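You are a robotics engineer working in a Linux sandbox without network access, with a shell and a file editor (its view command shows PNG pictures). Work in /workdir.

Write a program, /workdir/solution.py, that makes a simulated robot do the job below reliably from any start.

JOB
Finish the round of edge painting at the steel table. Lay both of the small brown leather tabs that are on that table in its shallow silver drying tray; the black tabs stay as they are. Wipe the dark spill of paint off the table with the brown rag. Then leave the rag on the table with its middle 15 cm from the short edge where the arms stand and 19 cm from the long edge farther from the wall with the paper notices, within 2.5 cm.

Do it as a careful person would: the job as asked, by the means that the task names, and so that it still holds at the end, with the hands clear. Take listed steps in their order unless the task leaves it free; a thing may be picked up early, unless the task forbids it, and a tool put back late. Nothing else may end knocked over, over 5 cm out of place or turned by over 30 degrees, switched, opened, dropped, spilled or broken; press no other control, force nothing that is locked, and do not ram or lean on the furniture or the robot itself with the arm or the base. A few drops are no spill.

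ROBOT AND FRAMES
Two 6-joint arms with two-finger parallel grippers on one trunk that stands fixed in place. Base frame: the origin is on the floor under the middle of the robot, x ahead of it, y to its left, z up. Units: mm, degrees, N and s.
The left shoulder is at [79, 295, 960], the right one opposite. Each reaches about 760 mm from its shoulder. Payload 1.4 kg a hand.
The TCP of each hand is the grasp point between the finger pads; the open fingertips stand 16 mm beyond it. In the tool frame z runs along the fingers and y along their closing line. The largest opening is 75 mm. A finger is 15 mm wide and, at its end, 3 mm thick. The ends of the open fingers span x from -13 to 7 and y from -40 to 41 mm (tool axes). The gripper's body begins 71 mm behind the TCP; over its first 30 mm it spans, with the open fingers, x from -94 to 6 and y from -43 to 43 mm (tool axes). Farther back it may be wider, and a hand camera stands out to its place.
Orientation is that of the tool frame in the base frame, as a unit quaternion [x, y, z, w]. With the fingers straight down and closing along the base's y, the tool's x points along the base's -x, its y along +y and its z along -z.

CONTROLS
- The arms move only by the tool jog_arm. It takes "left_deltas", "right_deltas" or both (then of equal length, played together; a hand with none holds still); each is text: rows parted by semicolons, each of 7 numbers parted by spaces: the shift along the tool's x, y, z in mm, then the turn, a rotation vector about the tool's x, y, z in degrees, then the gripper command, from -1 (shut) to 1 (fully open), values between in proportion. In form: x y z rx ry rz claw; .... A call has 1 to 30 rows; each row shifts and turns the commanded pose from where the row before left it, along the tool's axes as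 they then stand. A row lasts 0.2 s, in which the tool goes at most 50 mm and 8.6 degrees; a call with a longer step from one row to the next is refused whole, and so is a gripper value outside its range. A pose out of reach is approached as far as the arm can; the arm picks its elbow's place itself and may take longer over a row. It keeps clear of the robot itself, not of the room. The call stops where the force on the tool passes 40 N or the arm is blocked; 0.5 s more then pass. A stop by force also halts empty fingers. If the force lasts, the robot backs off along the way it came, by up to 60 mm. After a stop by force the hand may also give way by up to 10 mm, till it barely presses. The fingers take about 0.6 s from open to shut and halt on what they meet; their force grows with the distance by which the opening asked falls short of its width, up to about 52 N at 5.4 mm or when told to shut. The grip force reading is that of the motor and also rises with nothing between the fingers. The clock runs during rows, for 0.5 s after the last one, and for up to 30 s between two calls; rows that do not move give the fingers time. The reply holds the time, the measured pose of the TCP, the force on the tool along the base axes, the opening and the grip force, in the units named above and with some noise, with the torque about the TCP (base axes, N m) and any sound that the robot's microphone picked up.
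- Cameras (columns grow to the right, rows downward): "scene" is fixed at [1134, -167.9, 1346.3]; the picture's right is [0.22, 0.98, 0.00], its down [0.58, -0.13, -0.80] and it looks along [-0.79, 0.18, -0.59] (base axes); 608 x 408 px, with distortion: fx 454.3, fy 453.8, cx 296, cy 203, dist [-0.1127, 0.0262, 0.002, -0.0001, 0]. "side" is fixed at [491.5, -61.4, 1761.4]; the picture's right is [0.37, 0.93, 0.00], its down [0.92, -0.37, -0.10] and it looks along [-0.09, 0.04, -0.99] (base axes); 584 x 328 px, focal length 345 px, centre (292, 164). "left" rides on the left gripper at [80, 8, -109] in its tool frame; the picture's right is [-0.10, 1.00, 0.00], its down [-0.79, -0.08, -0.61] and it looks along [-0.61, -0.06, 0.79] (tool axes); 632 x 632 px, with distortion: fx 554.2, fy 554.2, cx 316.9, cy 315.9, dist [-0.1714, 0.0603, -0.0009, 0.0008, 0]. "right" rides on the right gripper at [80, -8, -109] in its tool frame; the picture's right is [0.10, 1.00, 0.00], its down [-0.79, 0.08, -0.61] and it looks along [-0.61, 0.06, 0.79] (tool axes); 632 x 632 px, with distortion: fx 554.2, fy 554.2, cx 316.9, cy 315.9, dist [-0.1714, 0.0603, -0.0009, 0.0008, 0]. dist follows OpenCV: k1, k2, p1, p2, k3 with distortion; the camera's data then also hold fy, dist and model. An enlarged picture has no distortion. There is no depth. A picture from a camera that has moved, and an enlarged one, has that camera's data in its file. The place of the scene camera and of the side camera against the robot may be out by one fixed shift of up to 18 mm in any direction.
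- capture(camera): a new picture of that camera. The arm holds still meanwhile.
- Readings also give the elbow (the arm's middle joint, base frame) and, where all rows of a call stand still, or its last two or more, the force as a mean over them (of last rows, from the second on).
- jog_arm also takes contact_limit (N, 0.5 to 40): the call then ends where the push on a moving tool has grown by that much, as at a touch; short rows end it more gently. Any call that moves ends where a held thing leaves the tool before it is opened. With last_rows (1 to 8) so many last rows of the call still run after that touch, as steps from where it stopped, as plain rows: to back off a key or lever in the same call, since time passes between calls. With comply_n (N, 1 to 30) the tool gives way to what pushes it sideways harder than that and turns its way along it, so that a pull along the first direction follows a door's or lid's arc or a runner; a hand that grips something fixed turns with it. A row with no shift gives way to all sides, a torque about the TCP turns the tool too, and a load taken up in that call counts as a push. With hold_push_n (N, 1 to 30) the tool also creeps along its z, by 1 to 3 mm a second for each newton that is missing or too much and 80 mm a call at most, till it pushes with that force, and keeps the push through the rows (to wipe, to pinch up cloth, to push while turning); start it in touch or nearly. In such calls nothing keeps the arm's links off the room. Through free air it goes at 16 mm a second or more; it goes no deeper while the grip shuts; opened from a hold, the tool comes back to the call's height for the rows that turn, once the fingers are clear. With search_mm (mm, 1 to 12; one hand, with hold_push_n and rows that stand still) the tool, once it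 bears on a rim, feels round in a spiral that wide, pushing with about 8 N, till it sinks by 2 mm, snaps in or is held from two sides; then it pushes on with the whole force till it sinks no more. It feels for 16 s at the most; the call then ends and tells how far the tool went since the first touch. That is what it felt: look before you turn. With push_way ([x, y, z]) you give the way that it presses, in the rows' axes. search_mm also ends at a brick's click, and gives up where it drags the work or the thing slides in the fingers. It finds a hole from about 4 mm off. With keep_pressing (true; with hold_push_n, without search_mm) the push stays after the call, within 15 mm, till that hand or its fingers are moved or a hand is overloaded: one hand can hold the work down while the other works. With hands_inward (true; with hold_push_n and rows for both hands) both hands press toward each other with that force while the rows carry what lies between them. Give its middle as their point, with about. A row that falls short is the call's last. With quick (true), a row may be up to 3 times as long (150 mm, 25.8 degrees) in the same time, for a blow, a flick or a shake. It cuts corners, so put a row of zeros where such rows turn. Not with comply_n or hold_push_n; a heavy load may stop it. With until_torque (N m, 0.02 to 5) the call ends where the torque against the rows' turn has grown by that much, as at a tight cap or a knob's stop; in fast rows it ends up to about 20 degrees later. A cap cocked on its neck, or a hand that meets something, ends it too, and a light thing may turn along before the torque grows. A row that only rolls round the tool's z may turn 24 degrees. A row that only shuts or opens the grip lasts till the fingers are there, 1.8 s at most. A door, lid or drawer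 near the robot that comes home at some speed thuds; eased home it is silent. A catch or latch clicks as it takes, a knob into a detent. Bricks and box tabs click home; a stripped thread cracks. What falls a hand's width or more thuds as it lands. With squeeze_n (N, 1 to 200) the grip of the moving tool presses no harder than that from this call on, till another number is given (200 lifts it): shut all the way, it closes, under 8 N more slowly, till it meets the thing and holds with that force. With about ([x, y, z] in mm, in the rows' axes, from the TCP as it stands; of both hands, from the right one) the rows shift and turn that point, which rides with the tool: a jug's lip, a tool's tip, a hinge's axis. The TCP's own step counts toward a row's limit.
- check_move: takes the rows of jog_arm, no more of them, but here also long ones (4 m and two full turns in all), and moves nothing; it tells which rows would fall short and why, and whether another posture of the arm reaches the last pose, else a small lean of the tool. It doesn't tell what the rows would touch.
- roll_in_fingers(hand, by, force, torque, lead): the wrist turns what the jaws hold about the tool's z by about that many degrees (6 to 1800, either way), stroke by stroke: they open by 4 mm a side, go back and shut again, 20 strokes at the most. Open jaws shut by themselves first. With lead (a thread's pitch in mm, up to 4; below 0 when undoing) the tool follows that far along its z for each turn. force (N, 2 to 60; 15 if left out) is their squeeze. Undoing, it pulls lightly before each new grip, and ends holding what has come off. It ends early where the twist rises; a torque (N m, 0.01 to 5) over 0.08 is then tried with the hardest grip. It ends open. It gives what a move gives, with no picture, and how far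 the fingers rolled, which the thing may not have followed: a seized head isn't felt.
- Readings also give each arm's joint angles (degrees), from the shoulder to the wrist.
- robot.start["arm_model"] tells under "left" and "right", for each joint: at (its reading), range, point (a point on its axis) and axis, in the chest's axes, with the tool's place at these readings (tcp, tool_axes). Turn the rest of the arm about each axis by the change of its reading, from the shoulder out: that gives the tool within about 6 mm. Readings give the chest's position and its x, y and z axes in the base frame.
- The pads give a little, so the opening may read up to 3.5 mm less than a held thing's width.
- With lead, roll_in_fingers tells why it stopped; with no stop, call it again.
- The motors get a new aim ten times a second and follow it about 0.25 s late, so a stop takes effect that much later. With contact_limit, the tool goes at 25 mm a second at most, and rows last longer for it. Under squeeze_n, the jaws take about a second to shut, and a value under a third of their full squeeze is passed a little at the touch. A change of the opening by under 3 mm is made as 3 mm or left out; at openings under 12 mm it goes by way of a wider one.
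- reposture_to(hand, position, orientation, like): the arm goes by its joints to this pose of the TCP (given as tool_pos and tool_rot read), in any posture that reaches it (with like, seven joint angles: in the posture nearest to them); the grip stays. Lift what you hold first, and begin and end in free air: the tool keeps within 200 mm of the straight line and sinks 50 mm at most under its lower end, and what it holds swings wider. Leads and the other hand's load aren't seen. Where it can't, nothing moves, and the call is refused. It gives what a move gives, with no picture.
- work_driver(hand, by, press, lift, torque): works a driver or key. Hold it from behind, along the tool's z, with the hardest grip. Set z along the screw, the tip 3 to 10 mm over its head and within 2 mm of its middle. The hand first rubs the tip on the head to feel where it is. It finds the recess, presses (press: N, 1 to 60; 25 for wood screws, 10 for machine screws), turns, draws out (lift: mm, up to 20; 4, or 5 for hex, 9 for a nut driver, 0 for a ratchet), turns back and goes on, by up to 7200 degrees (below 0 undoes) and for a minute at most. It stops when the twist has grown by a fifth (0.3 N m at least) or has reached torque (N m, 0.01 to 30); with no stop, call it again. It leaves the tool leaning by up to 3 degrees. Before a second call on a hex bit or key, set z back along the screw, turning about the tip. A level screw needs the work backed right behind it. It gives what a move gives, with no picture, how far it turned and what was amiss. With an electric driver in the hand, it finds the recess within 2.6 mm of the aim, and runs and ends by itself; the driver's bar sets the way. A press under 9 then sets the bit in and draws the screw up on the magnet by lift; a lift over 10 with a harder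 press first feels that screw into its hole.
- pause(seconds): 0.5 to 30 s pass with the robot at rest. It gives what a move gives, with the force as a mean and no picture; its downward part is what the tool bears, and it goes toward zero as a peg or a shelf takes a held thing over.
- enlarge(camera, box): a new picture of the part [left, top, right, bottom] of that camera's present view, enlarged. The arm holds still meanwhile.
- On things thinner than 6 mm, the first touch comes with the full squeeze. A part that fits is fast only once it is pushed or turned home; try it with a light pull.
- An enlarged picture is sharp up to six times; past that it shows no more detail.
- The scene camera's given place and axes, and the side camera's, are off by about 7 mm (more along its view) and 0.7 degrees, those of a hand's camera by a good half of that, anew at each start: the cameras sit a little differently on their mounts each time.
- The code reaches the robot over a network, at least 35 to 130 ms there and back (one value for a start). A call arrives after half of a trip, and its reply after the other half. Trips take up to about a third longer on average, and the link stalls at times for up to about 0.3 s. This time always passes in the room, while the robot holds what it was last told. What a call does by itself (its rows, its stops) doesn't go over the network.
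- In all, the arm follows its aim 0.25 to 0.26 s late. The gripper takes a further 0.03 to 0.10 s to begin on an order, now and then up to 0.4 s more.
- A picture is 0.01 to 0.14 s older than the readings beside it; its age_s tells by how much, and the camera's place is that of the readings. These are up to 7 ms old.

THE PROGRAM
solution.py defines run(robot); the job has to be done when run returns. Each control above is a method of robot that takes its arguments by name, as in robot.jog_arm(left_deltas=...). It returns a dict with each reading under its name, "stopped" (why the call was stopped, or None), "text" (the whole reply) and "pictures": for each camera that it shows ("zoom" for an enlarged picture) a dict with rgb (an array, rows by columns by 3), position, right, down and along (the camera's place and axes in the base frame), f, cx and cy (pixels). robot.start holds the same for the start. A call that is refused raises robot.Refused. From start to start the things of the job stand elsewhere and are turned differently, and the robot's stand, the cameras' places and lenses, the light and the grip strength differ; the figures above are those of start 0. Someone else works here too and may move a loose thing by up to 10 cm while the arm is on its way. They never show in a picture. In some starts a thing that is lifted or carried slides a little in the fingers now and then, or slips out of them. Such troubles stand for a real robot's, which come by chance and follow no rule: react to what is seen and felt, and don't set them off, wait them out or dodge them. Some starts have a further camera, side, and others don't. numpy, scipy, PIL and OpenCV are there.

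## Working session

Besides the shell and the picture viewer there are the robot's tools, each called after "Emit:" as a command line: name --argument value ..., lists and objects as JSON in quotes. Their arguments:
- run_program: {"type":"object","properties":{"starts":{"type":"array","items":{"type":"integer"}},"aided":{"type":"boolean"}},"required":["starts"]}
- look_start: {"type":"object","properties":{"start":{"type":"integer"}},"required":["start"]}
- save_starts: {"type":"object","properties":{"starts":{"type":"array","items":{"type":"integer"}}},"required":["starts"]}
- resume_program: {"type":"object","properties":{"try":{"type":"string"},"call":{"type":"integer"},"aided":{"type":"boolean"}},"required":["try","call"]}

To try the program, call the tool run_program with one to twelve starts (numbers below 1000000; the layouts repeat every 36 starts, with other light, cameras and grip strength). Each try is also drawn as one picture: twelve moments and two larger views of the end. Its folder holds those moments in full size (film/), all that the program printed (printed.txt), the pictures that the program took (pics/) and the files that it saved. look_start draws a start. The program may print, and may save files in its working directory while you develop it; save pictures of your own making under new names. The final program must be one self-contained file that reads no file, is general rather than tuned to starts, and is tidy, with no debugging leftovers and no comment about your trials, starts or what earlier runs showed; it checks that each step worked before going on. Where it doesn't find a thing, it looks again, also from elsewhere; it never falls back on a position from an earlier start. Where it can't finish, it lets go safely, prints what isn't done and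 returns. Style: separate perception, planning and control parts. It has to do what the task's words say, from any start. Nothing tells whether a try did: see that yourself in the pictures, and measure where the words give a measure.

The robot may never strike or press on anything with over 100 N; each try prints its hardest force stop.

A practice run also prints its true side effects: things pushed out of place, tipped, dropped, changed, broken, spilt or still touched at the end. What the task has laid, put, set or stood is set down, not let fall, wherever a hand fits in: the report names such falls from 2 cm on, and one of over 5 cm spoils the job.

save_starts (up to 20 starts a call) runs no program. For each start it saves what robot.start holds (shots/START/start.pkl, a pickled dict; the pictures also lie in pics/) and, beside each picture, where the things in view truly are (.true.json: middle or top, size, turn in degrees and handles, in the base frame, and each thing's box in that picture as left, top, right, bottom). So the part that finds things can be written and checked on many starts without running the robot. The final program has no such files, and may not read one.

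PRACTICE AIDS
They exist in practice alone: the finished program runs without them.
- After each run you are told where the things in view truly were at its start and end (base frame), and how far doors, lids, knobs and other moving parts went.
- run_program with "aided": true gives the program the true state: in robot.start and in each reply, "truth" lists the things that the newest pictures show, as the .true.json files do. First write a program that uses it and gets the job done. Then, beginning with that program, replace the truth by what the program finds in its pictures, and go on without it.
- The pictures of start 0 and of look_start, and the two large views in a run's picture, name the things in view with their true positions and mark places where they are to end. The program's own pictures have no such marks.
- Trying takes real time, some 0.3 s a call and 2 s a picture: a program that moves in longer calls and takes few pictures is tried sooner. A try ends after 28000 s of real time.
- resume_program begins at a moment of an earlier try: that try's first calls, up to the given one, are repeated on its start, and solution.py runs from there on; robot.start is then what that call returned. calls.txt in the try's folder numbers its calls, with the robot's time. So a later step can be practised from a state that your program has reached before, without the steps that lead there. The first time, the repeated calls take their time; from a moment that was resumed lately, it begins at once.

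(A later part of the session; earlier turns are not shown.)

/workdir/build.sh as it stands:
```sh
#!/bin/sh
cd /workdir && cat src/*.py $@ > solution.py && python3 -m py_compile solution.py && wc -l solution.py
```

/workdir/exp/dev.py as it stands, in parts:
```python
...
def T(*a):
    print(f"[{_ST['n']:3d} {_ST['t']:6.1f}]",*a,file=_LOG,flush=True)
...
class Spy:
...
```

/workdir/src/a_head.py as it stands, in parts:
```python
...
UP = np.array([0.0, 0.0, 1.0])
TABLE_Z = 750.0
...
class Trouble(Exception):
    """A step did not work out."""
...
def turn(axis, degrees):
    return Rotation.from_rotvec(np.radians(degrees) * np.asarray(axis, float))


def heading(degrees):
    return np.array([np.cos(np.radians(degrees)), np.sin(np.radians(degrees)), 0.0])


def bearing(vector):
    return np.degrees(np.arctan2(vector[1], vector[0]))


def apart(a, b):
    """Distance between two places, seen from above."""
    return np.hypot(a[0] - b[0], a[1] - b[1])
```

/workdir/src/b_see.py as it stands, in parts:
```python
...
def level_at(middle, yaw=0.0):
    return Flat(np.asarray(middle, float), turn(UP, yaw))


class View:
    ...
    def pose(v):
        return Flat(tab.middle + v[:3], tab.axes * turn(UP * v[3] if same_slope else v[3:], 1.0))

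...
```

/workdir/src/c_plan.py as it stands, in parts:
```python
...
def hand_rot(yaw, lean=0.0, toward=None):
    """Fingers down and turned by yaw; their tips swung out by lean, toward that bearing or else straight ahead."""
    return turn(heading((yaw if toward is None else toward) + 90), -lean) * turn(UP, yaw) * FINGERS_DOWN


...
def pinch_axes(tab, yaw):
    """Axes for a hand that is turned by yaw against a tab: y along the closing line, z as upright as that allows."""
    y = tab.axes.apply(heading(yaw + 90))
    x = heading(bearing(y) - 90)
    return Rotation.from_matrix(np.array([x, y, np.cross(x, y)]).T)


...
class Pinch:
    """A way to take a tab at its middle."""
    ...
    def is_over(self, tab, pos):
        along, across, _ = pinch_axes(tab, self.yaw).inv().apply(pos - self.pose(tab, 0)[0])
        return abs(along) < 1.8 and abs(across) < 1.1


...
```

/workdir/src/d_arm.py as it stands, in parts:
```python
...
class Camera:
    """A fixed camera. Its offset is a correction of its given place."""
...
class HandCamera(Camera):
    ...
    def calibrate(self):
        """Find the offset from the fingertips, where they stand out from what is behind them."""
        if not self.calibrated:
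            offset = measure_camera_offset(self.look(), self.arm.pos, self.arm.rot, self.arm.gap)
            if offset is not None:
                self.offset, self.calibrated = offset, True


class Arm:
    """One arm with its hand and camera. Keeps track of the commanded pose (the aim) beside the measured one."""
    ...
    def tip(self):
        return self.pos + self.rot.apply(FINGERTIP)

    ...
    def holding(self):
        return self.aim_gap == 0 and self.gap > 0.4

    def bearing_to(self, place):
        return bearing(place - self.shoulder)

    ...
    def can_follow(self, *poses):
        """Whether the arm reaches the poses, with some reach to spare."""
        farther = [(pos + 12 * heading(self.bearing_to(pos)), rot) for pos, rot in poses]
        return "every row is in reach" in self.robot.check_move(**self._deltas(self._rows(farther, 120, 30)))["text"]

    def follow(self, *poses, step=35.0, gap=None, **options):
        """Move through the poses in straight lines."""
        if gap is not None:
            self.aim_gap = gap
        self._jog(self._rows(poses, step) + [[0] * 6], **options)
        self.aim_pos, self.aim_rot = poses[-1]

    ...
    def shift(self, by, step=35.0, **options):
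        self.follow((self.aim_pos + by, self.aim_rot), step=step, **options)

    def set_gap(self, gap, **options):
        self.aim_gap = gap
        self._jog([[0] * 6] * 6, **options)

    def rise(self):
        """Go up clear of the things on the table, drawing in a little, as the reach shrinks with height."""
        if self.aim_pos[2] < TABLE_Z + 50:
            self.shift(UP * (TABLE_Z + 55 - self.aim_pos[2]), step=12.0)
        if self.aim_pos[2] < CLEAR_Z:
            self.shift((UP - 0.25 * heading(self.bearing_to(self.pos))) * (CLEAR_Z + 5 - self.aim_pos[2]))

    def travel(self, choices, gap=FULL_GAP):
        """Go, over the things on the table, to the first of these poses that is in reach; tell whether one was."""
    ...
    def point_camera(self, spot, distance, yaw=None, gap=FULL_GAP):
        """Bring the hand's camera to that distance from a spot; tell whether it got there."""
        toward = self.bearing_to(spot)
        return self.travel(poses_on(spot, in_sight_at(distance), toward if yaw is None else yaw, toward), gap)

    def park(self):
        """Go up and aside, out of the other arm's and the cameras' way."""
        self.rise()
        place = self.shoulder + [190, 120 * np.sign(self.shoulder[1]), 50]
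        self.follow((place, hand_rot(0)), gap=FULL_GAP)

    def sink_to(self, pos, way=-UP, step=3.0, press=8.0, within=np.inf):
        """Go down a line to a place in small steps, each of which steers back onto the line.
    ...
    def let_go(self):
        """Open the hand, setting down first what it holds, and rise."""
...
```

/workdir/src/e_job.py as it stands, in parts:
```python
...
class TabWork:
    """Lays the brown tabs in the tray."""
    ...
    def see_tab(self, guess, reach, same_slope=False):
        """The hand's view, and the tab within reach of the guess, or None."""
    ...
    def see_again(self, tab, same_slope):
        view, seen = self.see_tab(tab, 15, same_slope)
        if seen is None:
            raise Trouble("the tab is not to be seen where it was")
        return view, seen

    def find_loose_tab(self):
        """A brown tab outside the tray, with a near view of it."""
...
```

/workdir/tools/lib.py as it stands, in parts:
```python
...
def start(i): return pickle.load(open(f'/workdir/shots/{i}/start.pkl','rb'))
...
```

```bash
cd /workdir; for d in 016_start5 017_start1 017_start2 017_start18 017_start7 017_start10 017_start12 018_start7 019_start7 020_start7; do echo == $d; grep -h "STOP\|pick_up\|carry_over" runs/$d/trace.txt | cut -c1-150; done; for d in 024_start0 024_start2 026_start0 026_start18 021_start0 021_start1; do echo == $d; wc -l < runs/$d/res.txt; grep TROUBLE runs/$d/res.txt | cut -c1-200; done
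```

```text
== 016_start5
[ 46   45.0] pick_up tip [408.8  -1.  784.9] lag [ -2.3  -1.8 -11.1] gap 14.5 lean 1
[ 49   49.2] carry_over tip [ 570.6 -247.4  790.2] lag [-1.9 -2.4  0.2] gap 14.5 lean 6
[109  111.0] pick_up tip [359.2 -70.6 790.1] lag [-2.  -2.3 -5.9] gap 14.9 lean 1
[114  115.8] carry_over tip [ 618.8 -246.9  793.4] lag [-2.3  2.2  3.4] gap 14.9 lean 18
== 017_start1
[ 44   42.4] pick_up tip [415.9 -17.9 786. ] lag [ -2.6  -3.6 -10. ] gap 15.0 lean 2
[ 48   46.7] carry_over tip [ 562.2 -243.8  794.2] lag [1.  1.2 4.1] gap 15.0 lean 13
[100  103.0] pick_up tip [367.5 -85.4 789.5] lag [-2.  -2.5 -6.5] gap 15.0 lean 1
[105  107.6] carry_over tip [ 615.8 -242.8  795.7] lag [2.6 2.1 5.6] gap 15.0 lean 19
== 017_start2
[ 42   41.8] pick_up tip [388.2 -29.3 787.7] lag [-2.9 -1.1 -8.3] gap 30.7 lean 1
[ 49   46.2] carry_over tip [ 561.4 -184.6  784.1] lag [-1.2 -0.2 -5.8] gap 30.7 lean 29
[ 99   97.9] pick_up tip [415.9  49.  787.1] lag [-0.2 -3.3 -8.9] gap 14.7 lean 5
[105  102.8] carry_over tip [ 613.6 -186.   794.4] lag [0.5 1.  4.4] gap 14.7 lean 24
== 017_start18
[ 45   43.0] pick_up tip [366.6 -14.6 787.2] lag [-2.4 -2.4 -8.8] gap 14.8 lean 1
[ 47   47.2] carry_over tip [ 510.2 -244.5  794.1] lag [0.3 0.5 4.1] gap 14.8 lean 1
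[102  104.1] pick_up tip [311.2 -83.7 791.2] lag [-0.2 -5.2 -4.8] gap 14.8 lean 1
[105  108.0] carry_over tip [ 542.6 -245.2  796.6] lag [ 0.7 -0.9  6.6] gap 14.8 lean 7
== 017_start7
[ 40   38.1] pick_up TROUBLE the fingers missed the tab
[ 60   58.2] pick_up TROUBLE something is in the way over the tab
[ 80   76.5] pick_up TROUBLE something is in the way over the tab
[118  111.9]    STOP stopped in row 8 (right hand): the held thing left the tool; the comma [421.1, 40.5, 788.1] []
[118  111.9] pick_up TROUBLE the right arm was stopped in row 8 (right hand): the held thing left the tool; the commanded pose is now the measured one
[159  149.4] pick_up tip [415.2  37.6 783.7] lag [ -3.3  -3.5 -12.3] gap 14.3 lean 5
[163  153.7] carry_over tip [ 562.2 -189.6  792.7] lag [-0.8  1.4  2.6] gap 14.3 lean 12
== 017_start10
[ 46   44.2] pick_up tip [417.2 -24.3 787.9] lag [-2.3 -1.4 -8.1] gap 15.1 lean 1
[ 53   44.2] carry_over TROUBLE the tray is out of reach
[104   95.4] pick_up tip [413.8 -25.1 786.7] lag [-2.4 -3.  -9.3] gap 14.8 lean 1
[111   95.4] carry_over TROUBLE the tray is out of reach
[157  144.0] pick_up tip [409.  -29.3 787. ] lag [-4.5 -3.3 -9. ] gap 14.8 lean 1
[164  144.0] carry_over TROUBLE the tray is out of reach
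[209  190.7]    STOP stopped in row 5 (right hand): the held thing left the tool; the comma [408.4, -30.6, 770.0] []
[209  190.7] pick_up TROUBLE the right arm was stopped in row 5 (right hand): the held thing left the tool; the commanded pose is now the measured one
[255  229.3] pick_up tip [457.   42.8 785.4] lag [  0.2  -3.3 -10.5] gap 14.8 lean 18
[262  233.4] carry_over tip [ 610.3 -190.4  786.1] lag [-2.6  0.7 -3.9] gap 14.8 lean 30
== 017_start12
[ 46   43.4] pick_up tip [467.  -67.3 785.3] lag [ -2.   -2.8 -10.7] gap 14.6 lean 1
[ 52   46.7] carry_over tip [ 600.5 -282.6  787. ] lag [-2.3 -1.5 -2.9] gap 14.6 lean 23
[ 63   59.8]    STOP stopped in row 3 (right hand): the held thing left the tool; the comma [600.9, -282.2, 764.6] []
[102   97.0] pick_up TROUBLE the fingers missed the tab
[117  110.0] pick_up TROUBLE the tab is not to be seen where it was
[131  120.3] pick_up TROUBLE the tab is not to be seen where it was
[145  130.4] pick_up TROUBLE the tab is not to be seen where it was
[159  140.9] pick_up TROUBLE the tab is not to be seen where it was
[173  151.3] pick_up TROUBLE the tab is not to be seen where it was
[187  162.1] pick_up TROUBLE the tab is not to be seen where it was
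[201  173.1] pick_up TROUBLE the tab is not to be seen where it was
[215  183.8] pick_up TROUBLE the tab is not to be seen where it was
[229  194.4] pick_up TROUBLE the tab is not to be seen where it was
[243  205.3] pick_up TROUBLE the tab is not to be seen where it was
== 018_start7
== 019_start7
== 020_start7
== 024_start0
24
== 024_start2
19
TROUBLE where it was 0.0 [382.   10.4 772.5]
== 026_start0
26
TROUBLE n row 1 (left hand): the force on  15.1 [ 9.3 -5.   7.8] flew [16.7 -1.  -6.8] dist 17 0.0
TROUBLE where it was 0.0 [-1.3 -8.4 36.2] flew [ -2.7  11.4 -35.2] dist 12 180.0
== 026_start18
25
TROUBLE where it was 0.0 [ 3.4  0.5 40.4] flew [ -1.4  -1.5 -39.4] dist 2 0.0
kind 90 lean  18 err [ 0.6 -3.5 -2.7] gap 28.4 z 758.0 tilt 152 TROUBLE n row 4 (left hand): the held thin 0.0 [-3.9  2.4 15. ] flew [ -9.1  -3.4 -14. ] dist 10 180.0
kind  0 lean  27 err [ 0.7 -3.3 -2.1] gap 15.4 z 751.0 tilt 180 held 15.4 tilt 152.0 TROUBLE n row 3 (left hand): the held thin 0.0 [7.  4.5 2.1] flew [-3.   9.5 -1.1] dist 10 180.0
TROUBLE where it was 0.0 [ 5.4  0.7 35.7] flew [ -1.4  -1.7 -34.7] dist 2 180.0
TROUBLE where it was 0.0 [ 5.6  2.8 36.6] flew [ -1.6  -3.8 -35.6] dist 4 180.0
TROUBLE n row 1 (left hand): the force on  15.2 [14.8 -4.3  2.5] flew [21.2  1.3 -1.5] dist 21 0.0
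== 021_start0
== 021_start1bash: runs/021_start0/res.txt: No such file or directory
grep: runs/021_start0/res.txt: No such file or directory
bash: runs/021_start1/res.txt: No such file or directory
grep: runs/021_start1/res.txt: No such file or directory
```

```bash
cd /workdir; cat > exp/e_grip5.py <<'EOF'
_P=open('res.txt','w')
def print(*a,**k):
    import builtins; k.setdefault('file',_P); k['flush']=True; builtins.print(*a,**k)
SQ=(1.5,12,200)
def run(robot):
    r=Spy(robot)
    arm=Arm(r,'left'); right=Arm(r,'right'); right.park()
    w=TabWork(arm,[Camera(r,'scene')])
    T0=robot.start['truth']
    tray=[t for t in T0 if t['name']=='drying tray'][0]; off=np.array(tray['centre'])*[1,1,0]-[600,-245,0]
    w.tray=level_at(tray['centre'])
    home=np.array([520,off[1]+310,750])
    arm.travel([(home+[0,0,80],hand_rot(0,10))],45); arm.camera.calibrate()
    w.likely_place=off+[422,-15,750]
    view,tab=w.find_loose_tab()
    def truth(cam='left'):
        rep=r.capture(camera=cam)
        ts=[t for t in rep.get('truth',[]) if t['name']=='leather tab' and np.linalg.norm(np.array(t['centre'])-tab1)>4]
        t=ts[0]
        return np.array([*t['centre'],t['yaw'],t['tilt']])
    tab1=np.array(T0[0]['centre'])
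    rng=np.random.default_rng(int(abs(robot.start['right_tool_pos'][0])*10))
    order=[12]+[SQ[k] for _ in range(7) for k in rng.permutation(len(SQ))]
    for n,sq in enumerate(order):
      try:
        yaw=min((0,180),key=lambda y:abs((bearing(tab.axes.apply(heading(y)))-arm.bearing_to(tab.middle)+180)%360-180))
        p=next(p for p in (Pinch(yaw,np.zeros(2),22.0,16.0,0,l) for l in (0,6,12,18,24)) if arm.can_follow(p.pose(tab,60),p.pose(tab,0)) or p.lean==24)
        arm.follow(p.pose(tab,60),p.pose(tab,30),step=20)
        arm.set_gap(22); arm.aim_gap=arm.gap
        _,tab=w.see_again(tab,False)
        for h in (10,7,5,4):
            arm.sink_to(p.pose(tab,h)[0],-UP,step=4.0,press=12.0,within=0.7)
            _,tab=w.see_again(tab,True)
            if p.is_over(tab,arm.pos) and h<10: break
        log=[]; err=lambda:pinch_axes(tab,p.yaw).inv().apply(arm.pos-p.pose(tab,0)[0])
        free=(arm.pos-arm.aim_pos)[2]; log.append((*err(),free))
        for k in range(16):
            aside=(p.pose(tab,0)[0]-arm.pos)*[1,1,0]
            arm.shift(-1.2*UP+0.5*aside*(err()[2]>-0.5)); log.append((*err(),(arm.pos-arm.aim_pos)[2]))
            if err()[2]<-3.2 or (len(log)>3 and log[-4][2]-log[-1][2]<0.7 and err()[2]<0): break
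        arm.shift(5*UP); log.append((*err(),(arm.pos-arm.aim_pos)[2]))
        T('STEPS',' | '.join(' '.join(f'{v:.1f}' for v in l) for l in log))
        arm.set_gap(0,squeeze_n=2.5); g0=arm.gap
        arm.set_gap(0,squeeze_n=sq)
        b=truth()
        print(f"sq {sq:5.1f} err {np.array(log[-2][:3])} {np.array(log[-1][:3])} gap {g0} {arm.gap} z {b[2]} tilt {b[4]:.0f}",end=' ')
        if not arm.gap>1: raise Trouble('x'*26+'miss')
        arm.shift(UP*(TABLE_Z+40-arm.tip[2]+arm.pos[2]-arm.aim_pos[2]),step=8)
        rot=hand_rot(rng.uniform(-20,20),6)
        if n==0: arm.follow((off+[400,0,830],arm.aim_rot),(off+[400,220,830],rot),(home+[0,0,56],rot))
        else: arm.follow((home+[-90,-30,56],hand_rot(rng.choice([-60,60]),6)),(home+[0,0,56],rot))
        c=truth(); print('held',arm.gap,'tilt',c[4],end=' ')
        arm.shift(-UP*(arm.aim_pos[2]-arm.pos[2]+18),step=4.0)
        arm.set_gap(0,squeeze_n=2)
        arm.sink_to(arm.pos+UP*(TABLE_Z-6-arm.tip[2]),step=4.0,press=5)
        if arm.gap<5: arm.follow((arm.aim_pos+10*UP,arm.aim_rot*turn([1,0,0],15)))
        arm.set_gap(26); print()
        tab=level_at([*arm.tip[:2],754],bearing(arm.rot.apply([-1,0,0])))
        arm.shift(UP*45,step=12)
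        _,tab=w.see_again(tab,False)
      except Trouble as e:
        at=arm.tip; arm.set_gap(0); g=arm.gap
        try:
            arm.let_go(); c=truth('scene'); print('TROUBLE',str(e)[24:60],g,at-home,'flew',c[:3]-at,f"dist {apart(c,at):.0f}",c[4])
            w.likely_place=c[:3]
            if c[2]<740 or not arm.point_camera(c[:3],225): print('gone'); break
            _,tab=w.see_tab(level_at(c[:3],c[3]),30)
            if tab is None: print('gone'); break
        except Trouble as e: print(e); break
    arm.rise()
EOF
sed -i 's/self.gap > 0.4/self.gap > 1.0/' src/d_arm.py; ./build.sh exp/dev.py exp/e_grip5.py
```

```text
1312 solution.py
```

Emit:
run_program --starts '[5,7,10,3]' --aided true

```text
start 5: the program ran to its end; ended at 1192 s after 1124 calls; force stops 0; side effects: none; picture: runs/028_start5/film.png
truly, at the start (base frame, mm): leather tab middle [367.0, -85.0, 751.0], turned -106.0 degrees; drying tray middle [600.0, -245.0, 758.0], turned 0.0 degrees; leather tab middle [422.0, -15.0, 751.0], turned -90.0 degrees; wiping rag middle [436.0, 143.0, 760.0], its own corners [[357.0, 187.0, 759.0], [362.0, 91.0, 762.0], [510.0, 70.0, 757.0], [502.0, 163.0, 760.0]], 39% lying open; steel table top [930.0, 80.0, 750.0], turned -90.0 degrees; pink paint box flap middle [364.0, -152.0, 807.0], turned to -0.0 degrees (shut 0.0, open 115.0); leather tab middle [340.0, -68.0, 751.0], turned -58.0 degrees; edge paint box middle [360.0, -194.0, 788.0], turned -95.0 degrees; pink box roller middle [358.0, -224.0, 794.0], turned to 0.0 degrees (shut 0.0, open 360.0); leather tab middle [324.0, 7.0, 751.0], turned -88.0 degrees; leather tab middle [346.0, 14.0, 751.0], turned -66.0 degrees; leather tab middle [370.0, 3.0, 751.0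], turned -68.0 degrees; round bamboo stand middle [374.0, -198.0, 759.0], turned -90.0 degrees; leather tab middle [419.0, -96.0, 754.0], turned -45.0 degrees; leather tab middle [423.0, -82.0, 753.0], turned -13.0 degrees; leather tab middle [432.0, -75.0, 759.0], turned 2.0 degrees
truly, at the end (base frame, mm): leather tab middle [367.0, -85.0, 751.0], turned -106.0 degrees; drying tray middle [600.0, -245.0, 758.0], turned 0.0 degrees; leather tab middle [523.0, 306.0, 751.0], turned 167.0 degrees; wiping rag middle [436.0, 143.0, 760.0], its own corners [[357.0, 187.0, 759.0], [362.0, 91.0, 762.0], [510.0, 70.0, 757.0], [502.0, 163.0, 760.0]], 39% lying open; steel table top [930.0, 80.0, 750.0], turned -90.0 degrees; leather tab middle [499.0, 76.0, 751.0], turned -45.0 degrees; leather tab middle [526.0, 47.0, 753.0], turned 3.0 degrees; pink box roller middle [358.0, -224.0, 794.0], turned to 0.0 degrees (shut 0.0, open 360.0); leather tab middle [519.0, 42.0, 758.0], turned 1.0 degrees; leather tab middle [627.0, 71.0, 755.0], turned 25.0 degrees; leather tab middle [639.0, 77.0, 758.0], turned -51.0 degrees; leather tab middle [654.0, 87.0, 752.0], turned -19.0 degrees; leather tab middle [638.0, 75.0, 754.0], turned -52.0 degrees; leather tab middle [562.0, 44.0, 752.0], turned 7.0 degrees; leather tab middle [622.0, 63.0, 756.0], turned -4.0 degrees; leather tab middle [625.0, 66.0, 751.0], turned 39.0 degrees
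truly, parts that move: pink paint box flap turns from 0 (shut) to 115 (open) degrees: -0 at the start, -0 to -0 on the way, -0 at the end; pink box roller turns from 0 (shut) to 360 (open) degrees: 0 at the start, 0 to 0 on the way, 0 at the end

start 7: the program ran to its end; ended at 104 s after 106 calls; force stops 0; side effects: rag was laid on the spill, not wiped over it; leather tab was let fall 3 cm into its place; picture: runs/028_start7/film.png
truly, at the start (base frame, mm): leather tab middle [372.0, -35.0, 751.0], turned 171.0 degrees; drying tray middle [600.0, -195.0, 758.0], turned 0.0 degrees; leather tab middle [422.0, 35.0, 751.0], turned -90.0 degrees; wiping rag middle [436.0, 193.0, 760.0], its own corners [[357.0, 237.0, 759.0], [362.0, 141.0, 762.0], [510.0, 120.0, 757.0], [502.0, 213.0, 760.0]], 39% lying open; steel table top [930.0, 130.0, 750.0], turned -90.0 degrees; pink box roller middle [358.0, -174.0, 794.0], turned to 0.0 degrees (shut 0.0, open 360.0); leather tab middle [347.0, 64.0, 751.0], turned -66.0 degrees; leather tab middle [499.0, 126.0, 751.0], turned -45.0 degrees; leather tab middle [324.0, 57.0, 751.0], turned -88.0 degrees; leather tab middle [439.0, 77.0, 751.0], turned -40.0 degrees; leather tab middle [370.0, 53.0, 751.0], turned -68.0 degrees; edge paint box middle [360.0, -144.0, 788.0], turned -95.0 degrees; leather tab middle [447.0, 64.0, 753.0], turned -79.0 degrees; leather tab middle [470.0, 75.0, 752.0], turned 75.0 degrees; leather tab middle [482.0, 80.0, 754.0], turned 33.0 degrees; leather tab middle [519.0, 92.0, 758.0], turned 1.0 degrees
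truly, at the end (base frame, mm): leather tab middle [372.0, -35.0, 751.0], turned 171.0 degrees; drying tray middle [600.0, -195.0, 758.0], turned 0.0 degrees; leather tab middle [453.0, 321.0, 751.0], turned -38.0 degrees; wiping rag middle [436.0, 192.0, 760.0], its own corners [[357.0, 237.0, 759.0], [362.0, 141.0, 762.0], [510.0, 119.0, 757.0], [502.0, 213.0, 760.0]], 39% lying open; steel table top [930.0, 130.0, 750.0], turned -90.0 degrees; leather tab middle [499.0, 125.0, 751.0], turned -45.0 degrees; leather tab middle [526.0, 96.0, 753.0], turned 3.0 degrees; leather tab middle [519.0, 92.0, 758.0], turned 1.0 degrees; leather tab middle [482.0, 80.0, 754.0], turned 33.0 degrees; leather tab middle [439.0, 77.0, 751.0], turned -40.0 degrees; leather tab middle [516.0, 82.0, 756.0], turned -33.0 degrees; leather tab middle [470.0, 75.0, 752.0], turned 75.0 degrees; leather tab middle [562.0, 94.0, 752.0], turned 7.0 degrees; leather tab middle [509.0, 73.0, 757.0], turned 5.0 degrees; leather tab middle [561.0, 90.0, 756.0], turned 33.0 degrees; leather tab middle [545.0, 80.0, 758.0], turned -39.0 degrees
truly, parts that move: pink box roller turns from 0 (shut) to 360 (open) degrees: 0 at the start, 0 to 0 on the way, 0 at the end

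start 10: the program ran to its end; ended at 1161 s after 1106 calls; force stops 0; side effects: leather tab was let fall 4 cm into its place; picture: runs/028_start10/film.png
truly, at the start (base frame, mm): leather tab middle [424.0, -24.0, 751.0], turned 59.0 degrees; drying tray middle [650.0, -195.0, 758.0], turned 0.0 degrees; leather tab middle [457.0, 43.0, 751.0], turned 166.0 degrees; wiping rag middle [486.0, 193.0, 760.0], its own corners [[407.0, 237.0, 759.0], [412.0, 141.0, 762.0], [560.0, 120.0, 757.0], [552.0, 213.0, 760.0]], 39% lying open; steel table top [980.0, 130.0, 750.0], turned -90.0 degrees; pink box roller middle [408.0, -174.0, 794.0], turned to 0.0 degrees (shut 0.0, open 360.0); leather tab middle [374.0, 57.0, 751.0], turned -88.0 degrees; leather tab middle [397.0, 64.0, 751.0], turned -66.0 degrees; leather tab middle [420.0, 53.0, 751.0], turned -68.0 degrees; edge paint box middle [410.0, -144.0, 788.0], turned -95.0 degrees; leather tab middle [489.0, 77.0, 751.0], turned -40.0 degrees; round bamboo stand middle [424.0, -149.0, 759.0], turned -90.0 degrees; leather tab middle [497.0, 64.0, 753.0], turned -79.0 degrees; pink paint box flap middle [414.0, -102.0, 807.0], turned to -0.0 degrees (shut 0.0, open 115.0); leather tab middle [549.0, 126.0, 751.0], turned -45.0 degrees; leather tab middle [520.0, 75.0, 752.0], turned 75.0 degrees
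truly, at the end (base frame, mm): leather tab middle [424.0, -24.0, 751.0], turned 59.0 degrees; drying tray middle [650.0, -195.0, 758.0], turned 0.0 degrees; leather tab middle [521.0, 286.0, 751.0], turned -71.0 degrees; wiping rag middle [486.0, 193.0, 760.0], its own corners [[407.0, 237.0, 759.0], [412.0, 141.0, 762.0], [560.0, 120.0, 757.0], [552.0, 213.0, 760.0]], 39% lying open; steel table top [980.0, 130.0, 750.0], turned -90.0 degrees; leather tab middle [549.0, 126.0, 751.0], turned -45.0 degrees; leather tab middle [569.0, 92.0, 758.0], turned 1.0 degrees; leather tab middle [576.0, 96.0, 753.0], turned 3.0 degrees; leather tab middle [532.0, 80.0, 754.0], turned 33.0 degrees; leather tab middle [566.0, 82.0, 756.0], turned -33.0 degrees; leather tab middle [520.0, 75.0, 752.0], turned 75.0 degrees; leather tab middle [489.0, 77.0, 751.0], turned -40.0 degrees; leather tab middle [585.0, 86.0, 751.0], turned -13.0 degrees; leather tab middle [612.0, 94.0, 752.0], turned 7.0 degrees; leather tab middle [559.0, 73.0, 757.0], turned 5.0 degrees; leather tab middle [611.0, 90.0, 756.0], turned 33.0 degrees
truly, parts that move: pink box roller turns from 0 (shut) to 360 (open) degrees: 0 at the start, 0 to 0 on the way, 0 at the end; pink paint box flap turns from 0 (shut) to 115 (open) degrees: -0 at the start, -0 to -0 on the way, -0 at the end

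start 3: the program ran to its end; ended at 1249 s after 1181 calls; force stops 0; side effects: none; picture: runs/028_start3/film.png
truly, at the start (base frame, mm): leather tab middle [329.0, -135.0, 751.0], turned 94.0 degrees; drying tray middle [550.0, -295.0, 758.0], turned 0.0 degrees; leather tab middle [372.0, -65.0, 751.0], turned -90.0 degrees; wiping rag middle [386.0, 93.0, 760.0], its own corners [[307.0, 137.0, 759.0], [312.0, 41.0, 762.0], [460.0, 20.0, 757.0], [452.0, 113.0, 760.0]], 39% lying open; steel table top [880.0, 30.0, 750.0], turned -90.0 degrees; pink paint box flap middle [314.0, -202.0, 807.0], turned to -0.0 degrees (shut 0.0, open 115.0); leather tab middle [382.0, -125.0, 759.0], turned 2.0 degrees; leather tab middle [393.0, -148.0, 759.0], turned -43.0 degrees; leather tab middle [379.0, -128.0, 755.0], turned -7.0 degrees; leather tab middle [391.0, -145.0, 756.0], turned 31.0 degrees; leather tab middle [369.0, -146.0, 754.0], turned -45.0 degrees; leather tab middle [393.0, -125.0, 756.0], turned 56.0 degrees; leather tab middle [375.0, -168.0, 755.0], turned -63.0 degrees; leather tab middle [373.0, -132.0, 753.0], turned -13.0 degrees; leather tab middle [384.0, -156.0, 752.0], turned 20.0 degrees; leather tab middle [391.0, -94.0, 758.0], turned 54.0 degrees
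truly, at the end (base frame, mm): leather tab middle [329.0, -135.0, 751.0], turned 94.0 degrees; drying tray middle [550.0, -295.0, 758.0], turned 0.0 degrees; leather tab middle [523.0, 256.0, 751.0], turned 5.0 degrees; wiping rag middle [386.0, 93.0, 760.0], its own corners [[307.0, 137.0, 759.0], [312.0, 41.0, 762.0], [460.0, 20.0, 757.0], [452.0, 113.0, 760.0]], 39% lying open; steel table top [880.0, 30.0, 750.0], turned -90.0 degrees; pink box roller middle [308.0, -274.0, 794.0], turned to 0.0 degrees (shut 0.0, open 360.0); leather tab middle [449.0, 26.0, 751.0], turned -45.0 degrees; edge paint box middle [310.0, -244.0, 788.0], turned -95.0 degrees; leather tab middle [604.0, 37.0, 752.0], turned -19.0 degrees; leather tab middle [589.0, 27.0, 758.0], turned -51.0 degrees; leather tab middle [572.0, 13.0, 756.0], turned -4.0 degrees; leather tab middle [616.0, 24.0, 756.0], turned -36.0 degrees; pink paint box flap middle [314.0, -202.0, 807.0], turned to -0.0 degrees (shut 0.0, open 115.0); leather tab middle [476.0, -3.0, 753.0], turned 3.0 degrees; leather tab middle [544.0, -2.0, 754.0], turned 14.0 degrees; round bamboo stand middle [324.0, -248.0, 759.0], turned -90.0 degrees
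truly, parts that move: pink paint box flap turns from 0 (shut) to 115 (open) degrees: -0 at the start, -0 to -0 on the way, -0 at the end; pink box roller turns from 0 (shut) to 360 (open) degrees: 0 at the start, 0 to 0 on the way, 0 at the end
```

```bash
cd /workdir; for d in 5 7 10 3; do echo == $d; cut -c1-200 runs/028_start$d/res.txt | sed 's/  */ /g'; done
```

```text
== 5
sq 12.0 err [-0.4 0.9 -3.3] [ 0. 0.3 -2.7] gap 15.1 14.9 z 751.0 tilt 1 held 14.9 tilt 6.0 
sq 200.0 err [-0.6 0.2 -1.6] [-0.9 0.5 -0.8] gap 0.0 0.0 z 751.0 tilt 0 TROUBLE xxmiss 0.0 [0.6 0.9 3.1] flew [-0.6 0.1 -2.1] dist 1 0.0
sq 1.5 err [ 0.3 -0.1 -2.9] [ 0.2 0.1 -2.6] gap 15.1 15.1 z 753.0 tilt 4 held 15.1 tilt 6.0 
sq 12.0 err [-0.8 0.4 -2.7] [-1.3 0.3 -2.2] gap 15.1 14.9 z 752.0 tilt 0 TROUBLE in row 9 (left hand): the held thin 0.0 [-79.2 -25.7 41.1] flew [ 4.2 1.7 -40.1] dist 4 0.0
sq 200.0 err [ 1.2 -1.2 -2.4] [ 0.1 -0.8 -2.4] gap 15.3 14.5 z 752.0 tilt 3 held 14.5 tilt 7.0 
sq 1.5 err [ 0.9 -0.3 -3.2] [ 0.7 -0.1 -2.8] gap 15.1 15.1 z 752.0 tilt 2 held 15.1 tilt 7.0 
sq 12.0 err [-0.2 -0.1 -3.2] [-0.5 -0.6 -3. ] gap 15.1 14.9 z 751.0 tilt 0 held 14.9 tilt 7.0 
sq 1.5 err [ 0.3 -0.1 -3.1] [ 0.3 -0.4 -2.7] gap 15.1 15.1 z 751.0 tilt 0 TROUBLE in row 8 (left hand): the held thin 0.0 [-63.6 -21.2 35.9] flew [ 19.6 6.2 -34.9] dist 21 0.0
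sq 200.0 err [ 0.6 -0.2 -2.9] [ 0.4 -0.5 -2.6] gap 15.1 14.3 z 752.0 tilt 1 held 14.3 tilt 5.0 
sq 12.0 err [-1.3 0.5 -2.5] [-1.8 0.6 -2.2] gap 15.1 14.9 z 751.0 tilt 1 TROUBLE in row 16 (left hand): the held thi 0.0 [-2.7 -3.3 44. ] flew [-40.3 2.3 -43. ] dist 40 180.0
sq 12.0 err [ 0.5 0.4 -3.2] [ 0.3 0.5 -2.8] gap 15.3 14.9 z 752.0 tilt 176 held 14.9 tilt 174.0 
sq 200.0 err [ 0.8 -0.3 -2.9] [ 0.5 -0.4 -2.7] gap 15.1 14.3 z 751.0 tilt 179 held 14.3 tilt 173.0 
sq 1.5 err [-0.3 0.3 -2.8] [ 0.4 0. -1.7] gap 0.0 0.0 z 751.0 tilt 180 TROUBLE xxmiss 0.0 [ 6.7 -1.7 3.1] flew [-2.7 0.7 -2.1] dist 3 180.0
sq 1.5 err [ 0.5 0.2 -3.1] [ 0.3 0. -2.8] gap 15.1 15.1 z 752.0 tilt 178 held 15.1 tilt 173.0 
sq 12.0 err [-0.6 -0. -3.3] [-1.1 -0.3 -2.9] gap 14.9 14.7 z 753.0 tilt 173 held 14.7 tilt 171.0 
sq 200.0 err [-0.3 0.3 -2.7] [-0.6 -0.1 -2.5] gap 15.1 14.5 z 751.0 tilt 179 held 14.5 tilt 172.0 
sq 200.0 err [ 0.1 -0.6 -3. ] [-0.4 -0.3 -1.8] gap 0.0 0.0 z 751.0 tilt 180 TROUBLE xxmiss 0.0 [ 1.5 -3.3 1.9] flew [-1.5 0.3 -0.9] dist 1 180.0
sq 12.0 err [ 0.3 -0.2 -3.1] [ 0.3 -0.5 -2.7] gap 15.1 14.9 z 751.0 tilt 180 held 14.9 tilt 174.0 
sq 1.5 err [ 0.1 -0.5 -2.8] [-0. -0.2 -2.5] gap 15.1 15.1 z 752.0 tilt 176 held 15.1 tilt 174.0 
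sq 200.0 err [ 1.4 -0.3 -3.2] [ 1.4 -0.3 -3. ] gap 15.1 14.3 z 753.0 tilt 171 held 14.3 tilt 169.0 
sq 1.5 err [ 1. 0. -3.] [ 0.6 -0.4 -2.7] gap 15.1 15.1 z 751.0 tilt 180 held 15.1 tilt 174.0 
sq 12.0 err [-0.9 0.5 -2.3] [-1.9 0.2 -1.9] gap 15.1 14.9 z 753.0 tilt 179 held 14.9 tilt 173.0 
== 7
sq 12.0 err [-0.2 -0.3 -2.8] [-0.2 -0.5 -2.3] gap 15.1 14.9 z 751.0 tilt 0 TROUBLE in row 11 (left hand): the held thi 0.0 [-119.4 -175. 59.8] flew [ -0.6 -23. -38.8] dist 23 8.0
sq 1.5 err [ 1.3 0.7 -3.7] [-0.3 -0.2 -3.2] gap 15.4 15.4 z 771.0 tilt 11 TROUBLE in row 11 (left hand): the held thi 0.0 [-43.7 -19.2 43.6] flew [-23.3 -19.8 -42.6] dist 31 0.0
gone
== 10
sq 12.0 err [-0.5 0.2 -2.7] [-0.6 0.1 -2.4] gap 0.0 0.0 z 751.0 tilt 0 TROUBLE xxmiss 0.0 [ -63.8 -325.6 4.2] flew [ 0.8 9.6 -3.2] dist 10 0.0
sq 1.5 err [ 0.6 -0.1 -2.5] [ 0.5 0. -2.1] gap 15.1 15.1 z 752.0 tilt 5 TROUBLE in row 7 (left hand): the held thin 0.0 [ -66. -321.3 34.1] flew [ -9. -13.7 -33.1] dist 16 180.0
sq 200.0 err [-0.2 -0.2 -3. ] [-0.4 0.2 -2.6] gap 15.1 14.4 z 752.0 tilt 176 held 14.4 tilt 173.0 
sq 12.0 err [ 0.7 0.3 -1.9] [ 0.4 0.5 -1.5] gap 15.1 14.8 z 751.0 tilt 180 TROUBLE in row 6 (left hand): the held thin 0.0 [-47.6 -15.4 35.4] flew [ 24.6 30.4 -34.4] dist 39 0.0
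sq 12.0 err [ 0.6 -0.4 -2.7] [ 0.6 -0.7 -2.3] gap 15.5 14.8 z 751.0 tilt 0 TROUBLE in row 10 (left hand): the held thi 0.0 [-85.3 -29.5 35. ] flew [ 14.3 6.5 -34. ] dist 16 0.0
sq 200.0 err [ 2.1 -0.3 -2.4] [ 1.8 -0.1 -2.1] gap 15.5 14.4 z 753.0 tilt 3 held 14.4 tilt 7.0 
sq 1.5 err [ 0.6 -0.3 -2.2] [ 0.3 -0.2 -1.8] gap 15.1 15.1 z 754.0 tilt 3 held 15.1 tilt 8.0 
sq 12.0 err [-2. 0.5 -2.1] [-2.7 0.4 -1.5] gap 15.1 15.1 z 751.0 tilt 0 held 15.1 tilt 8.0 
sq 200.0 err [ 0.7 -0.8 -2.1] [ 0.4 -0.8 -1.7] gap 15.1 14.4 z 752.0 tilt 1 held 14.4 tilt 6.0 
sq 1.5 err [-0.6 -0.2 -2.4] [-0.9 0.1 -2.1] gap 15.1 15.1 z 753.0 tilt 7 TROUBLE in row 15 (left hand): the held thi 0.0 [ 3.9 0.7 43.8] flew [ 12.1 10.3 -42.8] dist 16 0.0
sq 200.0 err [ 1.7 -1.2 -2. ] [ 1.6 -1. -1.6] gap 15.1 14.4 z 752.0 tilt 5 held 14.4 tilt 4.0 
sq 1.5 err [-1.1 0.4 -0.9] [-1.5 0.3 -0.5] gap 0.7 0.7 z 751.0 tilt 0 TROUBLE xxmiss 0.7 [-2.1 3.2 2.1] flew [-0.9 -4.2 -1.1] dist 4 0.0
sq 12.0 err [ 0.2 -0.2 -2.4] [-0.6 -0.7 -1.9] gap 15.1 14.8 z 751.0 tilt 3 held 14.8 tilt 6.0 
sq 12.0 err [-1.2 -0.4 -2.4] [-1.5 -0.5 -2. ] gap 15.1 14.8 z 753.0 tilt 5 TROUBLE in row 6 (left hand): the held thin 0.7 [-59.2 -16.1 33.7] flew [ 25.2 11.1 -32.7] dist 28 180.0
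sq 200.0 err [ 0.9 0.6 -2.7] [ 1. 0.1 -2.2] gap 15.1 14.0 z 754.0 tilt 167 held 14.0 tilt 167.0 
sq 1.5 err [ 1.4 0.2 -2.3] [ 1. 0.5 -1.9] gap 15.5 15.5 z 752.0 tilt 178 held 15.5 tilt 173.0 TROUBLE in row 3 (left hand): the held thin 0.0 [ 8.4 -0.1 9.9] flew [-6.4 -7.9 -8.9] dist 10 180.0
sq 200.0 err [-0.7 0.6 -2.7] [-1.2 0.5 -2.2] gap 15.5 14.4 z 754.0 tilt 173 held 14.4 tilt 169.0 
sq 1.5 err [ 0.5 -0.3 -2.8] [ 0.4 -0.5 -2.2] gap 15.1 15.1 z 753.0 tilt 173 held 15.1 tilt 173.0 
sq 12.0 err [ 0.2 -0.3 -2.6] [-0.3 0. -2.2] gap 15.1 14.8 z 754.0 tilt 172 TROUBLE in row 13 (left hand): the held thi 0.0 [-32.9 -14.4 42.6] flew [ 29.9 -32.6 -41.6] dist 44 0.0
TROUBLE n where it was 0.0 [ -5.3 -41.3 35. ] flew [ 2.3 -5.7 -34. ] dist 6 0.0
sq 200.0 err [ 0.9 -0.2 -2.7] [ 0.7 -0.2 -2.3] gap 15.5 14.4 z 752.0 tilt 2 held 14.4 tilt 6.0 
sq 1.5 err [-1.1 -0.2 -2.4] [-1.3 -0.3 -1.8] gap 15.1 15.1 z 751.0 tilt 0 TROUBLE in row 14 (left hand): the held thi 0.0 [ 1.7 -1.2 43.2] flew [ -0.7 -72.8 -42.2] dist 73 0.0
== 3
sq 12.0 err [ 0.5 0.5 -3.3] [ 0.4 0.5 -3.1] gap 15.1 15.0 z 751.0 tilt 1 held 15.0 tilt 6.0 
sq 12.0 err [-0.5 0.2 -3.1] [-0.6 0.3 -2.9] gap 15.1 14.6 z 752.0 tilt 7 held 14.6 tilt 9.0 
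sq 200.0 err [ 1.2 0.3 -3.1] [ 1.1 -0.2 -2.9] gap 15.0 14.3 z 754.0 tilt 12 held 14.3 tilt 12.0 
sq 1.5 err [-0.1 -0.4 -3.2] [-0.2 -0.5 -2.9] gap 15.1 15.1 z 752.0 tilt 3 held 15.1 tilt 5.0 
sq 1.5 err [ 0.9 -0.1 -2.9] [ 0.8 -0.1 -2.6] gap 15.1 15.1 z 751.0 tilt 0 held 15.1 tilt 5.0 
sq 12.0 err [ 0.8 -0.1 -2.9] [ 0.7 -0.1 -2.6] gap 15.1 14.6 z 753.0 tilt 7 held 14.6 tilt 9.0 
sq 200.0 err [ 0.2 -0.3 -3.3] [ 0. -0.4 -3. ] gap 15.1 14.5 z 752.0 tilt 0 held 14.5 tilt 6.0 
sq 200.0 err [ 2.2 -0.4 -3.2] [ 2.1 -0.4 -2.8] gap 15.1 14.5 z 751.0 tilt 0 held 14.5 tilt 7.0 
sq 12.0 err [-2. -0.4 -3.1] [-2.1 -0. -2.8] gap 15.0 14.6 z 752.0 tilt 5 held 14.6 tilt 8.0 
sq 1.5 err [ 1. -0.1 -3.2] [ 0.9 -0. -3. ] gap 15.1 15.1 z 753.0 tilt 3 held 15.1 tilt 4.0 
sq 1.5 err [ 0.1 -0.3 -3.3] [ 0. -0.1 -3. ] gap 1.9 1.9 z 759.0 tilt 90 held 1.9 tilt 89.0 
TROUBLE n where it was 0.0 [-0.4 -8.4 30.6] flew [ 0.4 15.4 -29.6] dist 15 0.0
sq 12.0 err [ 0.2 0. -3.1] [ 0.2 0.3 -3. ] gap 15.5 14.8 z 755.0 tilt 13 held 14.8 tilt 9.0 
sq 200.0 err [ 1.3 -0. -3.2] [ 0.7 -0. -2.8] gap 15.1 14.3 z 753.0 tilt 6 held 14.3 tilt 4.0 
sq 200.0 err [ 0.2 -0.4 -3.3] [ 0.1 -0. -3. ] gap 15.1 14.5 z 752.0 tilt 1 held 14.5 tilt 7.0 
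sq 1.5 err [ 0.1 -0.3 -3.5] [-0.1 -0.3 -3.2] gap 15.1 15.1 z 751.0 tilt 1 held 15.1 tilt 7.0 
sq 12.0 err [ 0.9 -0.1 -3. ] [ 0.7 0. -2.7] gap 15.3 14.8 z 753.0 tilt 6 held 14.6 tilt 5.0 
sq 12.0 err [ 1.5 0. -3.3] [ 1.3 0.1 -3.1] gap 15.1 15.0 z 751.0 tilt 0 held 15.0 tilt 6.0 
sq 1.5 err [-0.4 0.1 -0.1] [-1. 0.2 0.3] gap 0.0 0.0 z 751.0 tilt 0 TROUBLE xxmiss 0.0 [ 6.9 -3.4 4.3] flew [ 0.1 0.4 -3.3] dist 0 0.0
sq 200.0 err [ 1.1 0.2 -3.3] [ 0. 0.1 -2.7] gap 15.1 14.5 z 751.0 tilt 2 held 14.5 tilt 5.0 
sq 1.5 err [ 1.2 -0.3 -3.3] [ 1.1 -0.4 -2.7] gap 15.1 15.1 z 752.0 tilt 4 held 15.1 tilt 5.0 
sq 200.0 err [ 0.1 -0.1 -3.1] [ 0.1 0.1 -2.7] gap 15.1 14.5 z 752.0 tilt 3 held 14.5 tilt 7.0 
sq 12.0 err [-0. 0.3 -2.7] [-0.1 0.3 -2.5] gap 15.1 14.8 z 752.0 tilt 3 held 14.8 tilt 5.0 
```

```bash
cd /workdir; grep -h STEPS runs/028_start5/trace.txt | sed -n '1p;3p;6p' | cut -c1-420;  grep -h STEPS runs/028_start10/trace.txt | sed -n '1p;3p;6p' | cut -c1-420; grep -h STEPS runs/028_start3/trace.txt | sed -n '1p;3p' | cut -c1-420
```

```text
[ 46   40.2] STEPS 0.1 -0.2 6.3 4.1 | 0.1 0.3 6.2 5.2 | 0.6 0.2 5.9 6.1 | 0.6 0.3 5.8 7.2 | 1.2 0.8 4.2 6.8 | 1.7 1.4 2.4 6.2 | -0.0 0.5 -0.7 4.3 | 0.1 0.8 -1.1 5.1 | 0.4 0.5 -1.2 6.2 | -0.0 0.4 -3.0 5.6 | -0.2 0.7 -3.0 6.8 | -0.4 0.9 -3.3 7.7 | 0.0 0.3 -2.7 3.3
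[144  140.1] STEPS 0.6 0.4 2.5 3.7 | 0.9 0.5 2.4 4.8 | 0.9 0.5 2.2 5.8 | 0.7 0.1 1.2 6.0 | 0.2 -0.2 -0.4 5.6 | 0.3 0.1 -0.5 6.7 | -0.9 0.3 -2.4 6.0 | 0.4 0.3 -2.8 6.8 | 0.3 0.1 -2.9 7.9 | 0.3 -0.1 -2.9 9.1 | 0.2 0.1 -2.6 4.4
[303  310.2] STEPS -0.3 0.9 6.2 5.0 | -0.5 0.4 4.3 4.3 | -0.9 0.5 2.9 4.1 | 0.1 0.6 1.9 4.3 | 0.5 -0.1 1.4 5.0 | 0.5 -0.3 -0.1 4.7 | 0.5 -0.1 -0.3 5.7 | 1.2 -0.3 -2.0 5.2 | 0.8 -0.1 -3.0 5.4 | 0.9 -0.3 -3.0 6.6 | 0.9 -0.3 -3.1 7.7 | 0.9 -0.3 -3.2 8.8 | 0.7 -0.1 -2.8 4.2
[ 59   50.4] STEPS 1.0 -0.2 1.3 3.8 | -0.1 0.8 -1.6 2.1 | -0.4 0.8 -2.3 2.6 | -0.6 0.6 -2.5 3.6 | -0.5 0.2 -2.4 4.9 | -0.5 0.2 -2.7 5.8 | -0.6 0.1 -2.4 1.1
[151  144.1] STEPS 0.0 0.3 3.6 3.7 | 0.1 0.3 3.6 4.9 | 0.7 0.0 3.5 6.0 | 0.7 -0.4 3.4 7.1 | 1.6 -0.5 2.8 7.7 | 0.1 0.1 0.2 6.3 | 0.3 0.1 -0.4 6.9 | 1.2 0.1 -0.6 7.9 | 0.0 0.4 -2.6 7.1 | 0.1 -0.1 -2.6 8.3 | 0.1 0.2 -2.7 9.4 | -0.2 -0.2 -3.0 10.3 | -0.4 0.2 -2.6 5.7
[294  295.3] STEPS 0.3 0.3 2.8 3.7 | 0.3 0.2 2.5 4.6 | 0.6 0.1 1.6 4.9 | 0.5 0.0 0.4 4.9 | 2.1 -0.0 0.1 5.8 | 1.7 -0.5 -1.4 5.5 | 1.7 -0.2 -1.7 6.4 | 2.0 -0.3 -2.3 7.0 | 2.0 -0.1 -2.4 8.1 | 2.1 -0.3 -2.4 9.3 | 1.8 -0.1 -2.1 4.6
[ 48   40.5] STEPS 0.1 -0.6 6.2 5.3 | 0.1 -0.5 6.1 6.4 | -0.1 -0.5 5.2 6.7 | 0.3 -0.2 4.2 6.9 | -0.3 -0.2 2.2 6.1 | -0.2 0.1 0.8 5.9 | 1.0 0.6 0.4 6.7 | 0.6 0.5 -0.9 6.6 | 0.4 0.5 -1.4 7.3 | 1.0 0.5 -2.3 7.6 | 0.5 0.5 -3.3 7.8 | 0.4 0.5 -3.1 3.0
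[149  150.3] STEPS -0.5 0.6 7.2 5.4 | -0.2 0.6 7.2 6.6 | -0.8 0.5 5.6 6.2 | -1.6 0.4 3.6 5.4 | -1.9 0.3 1.5 4.5 | -1.3 0.3 -0.2 4.0 | 1.4 0.0 -1.2 4.2 | 1.3 0.4 -2.1 4.5 | 1.2 0.2 -2.9 4.9 | 1.1 0.2 -3.0 6.0 | 1.2 0.3 -3.1 7.1 | 1.2 0.3 -3.1 8.3 | 1.1 -0.2 -2.9 3.5
```

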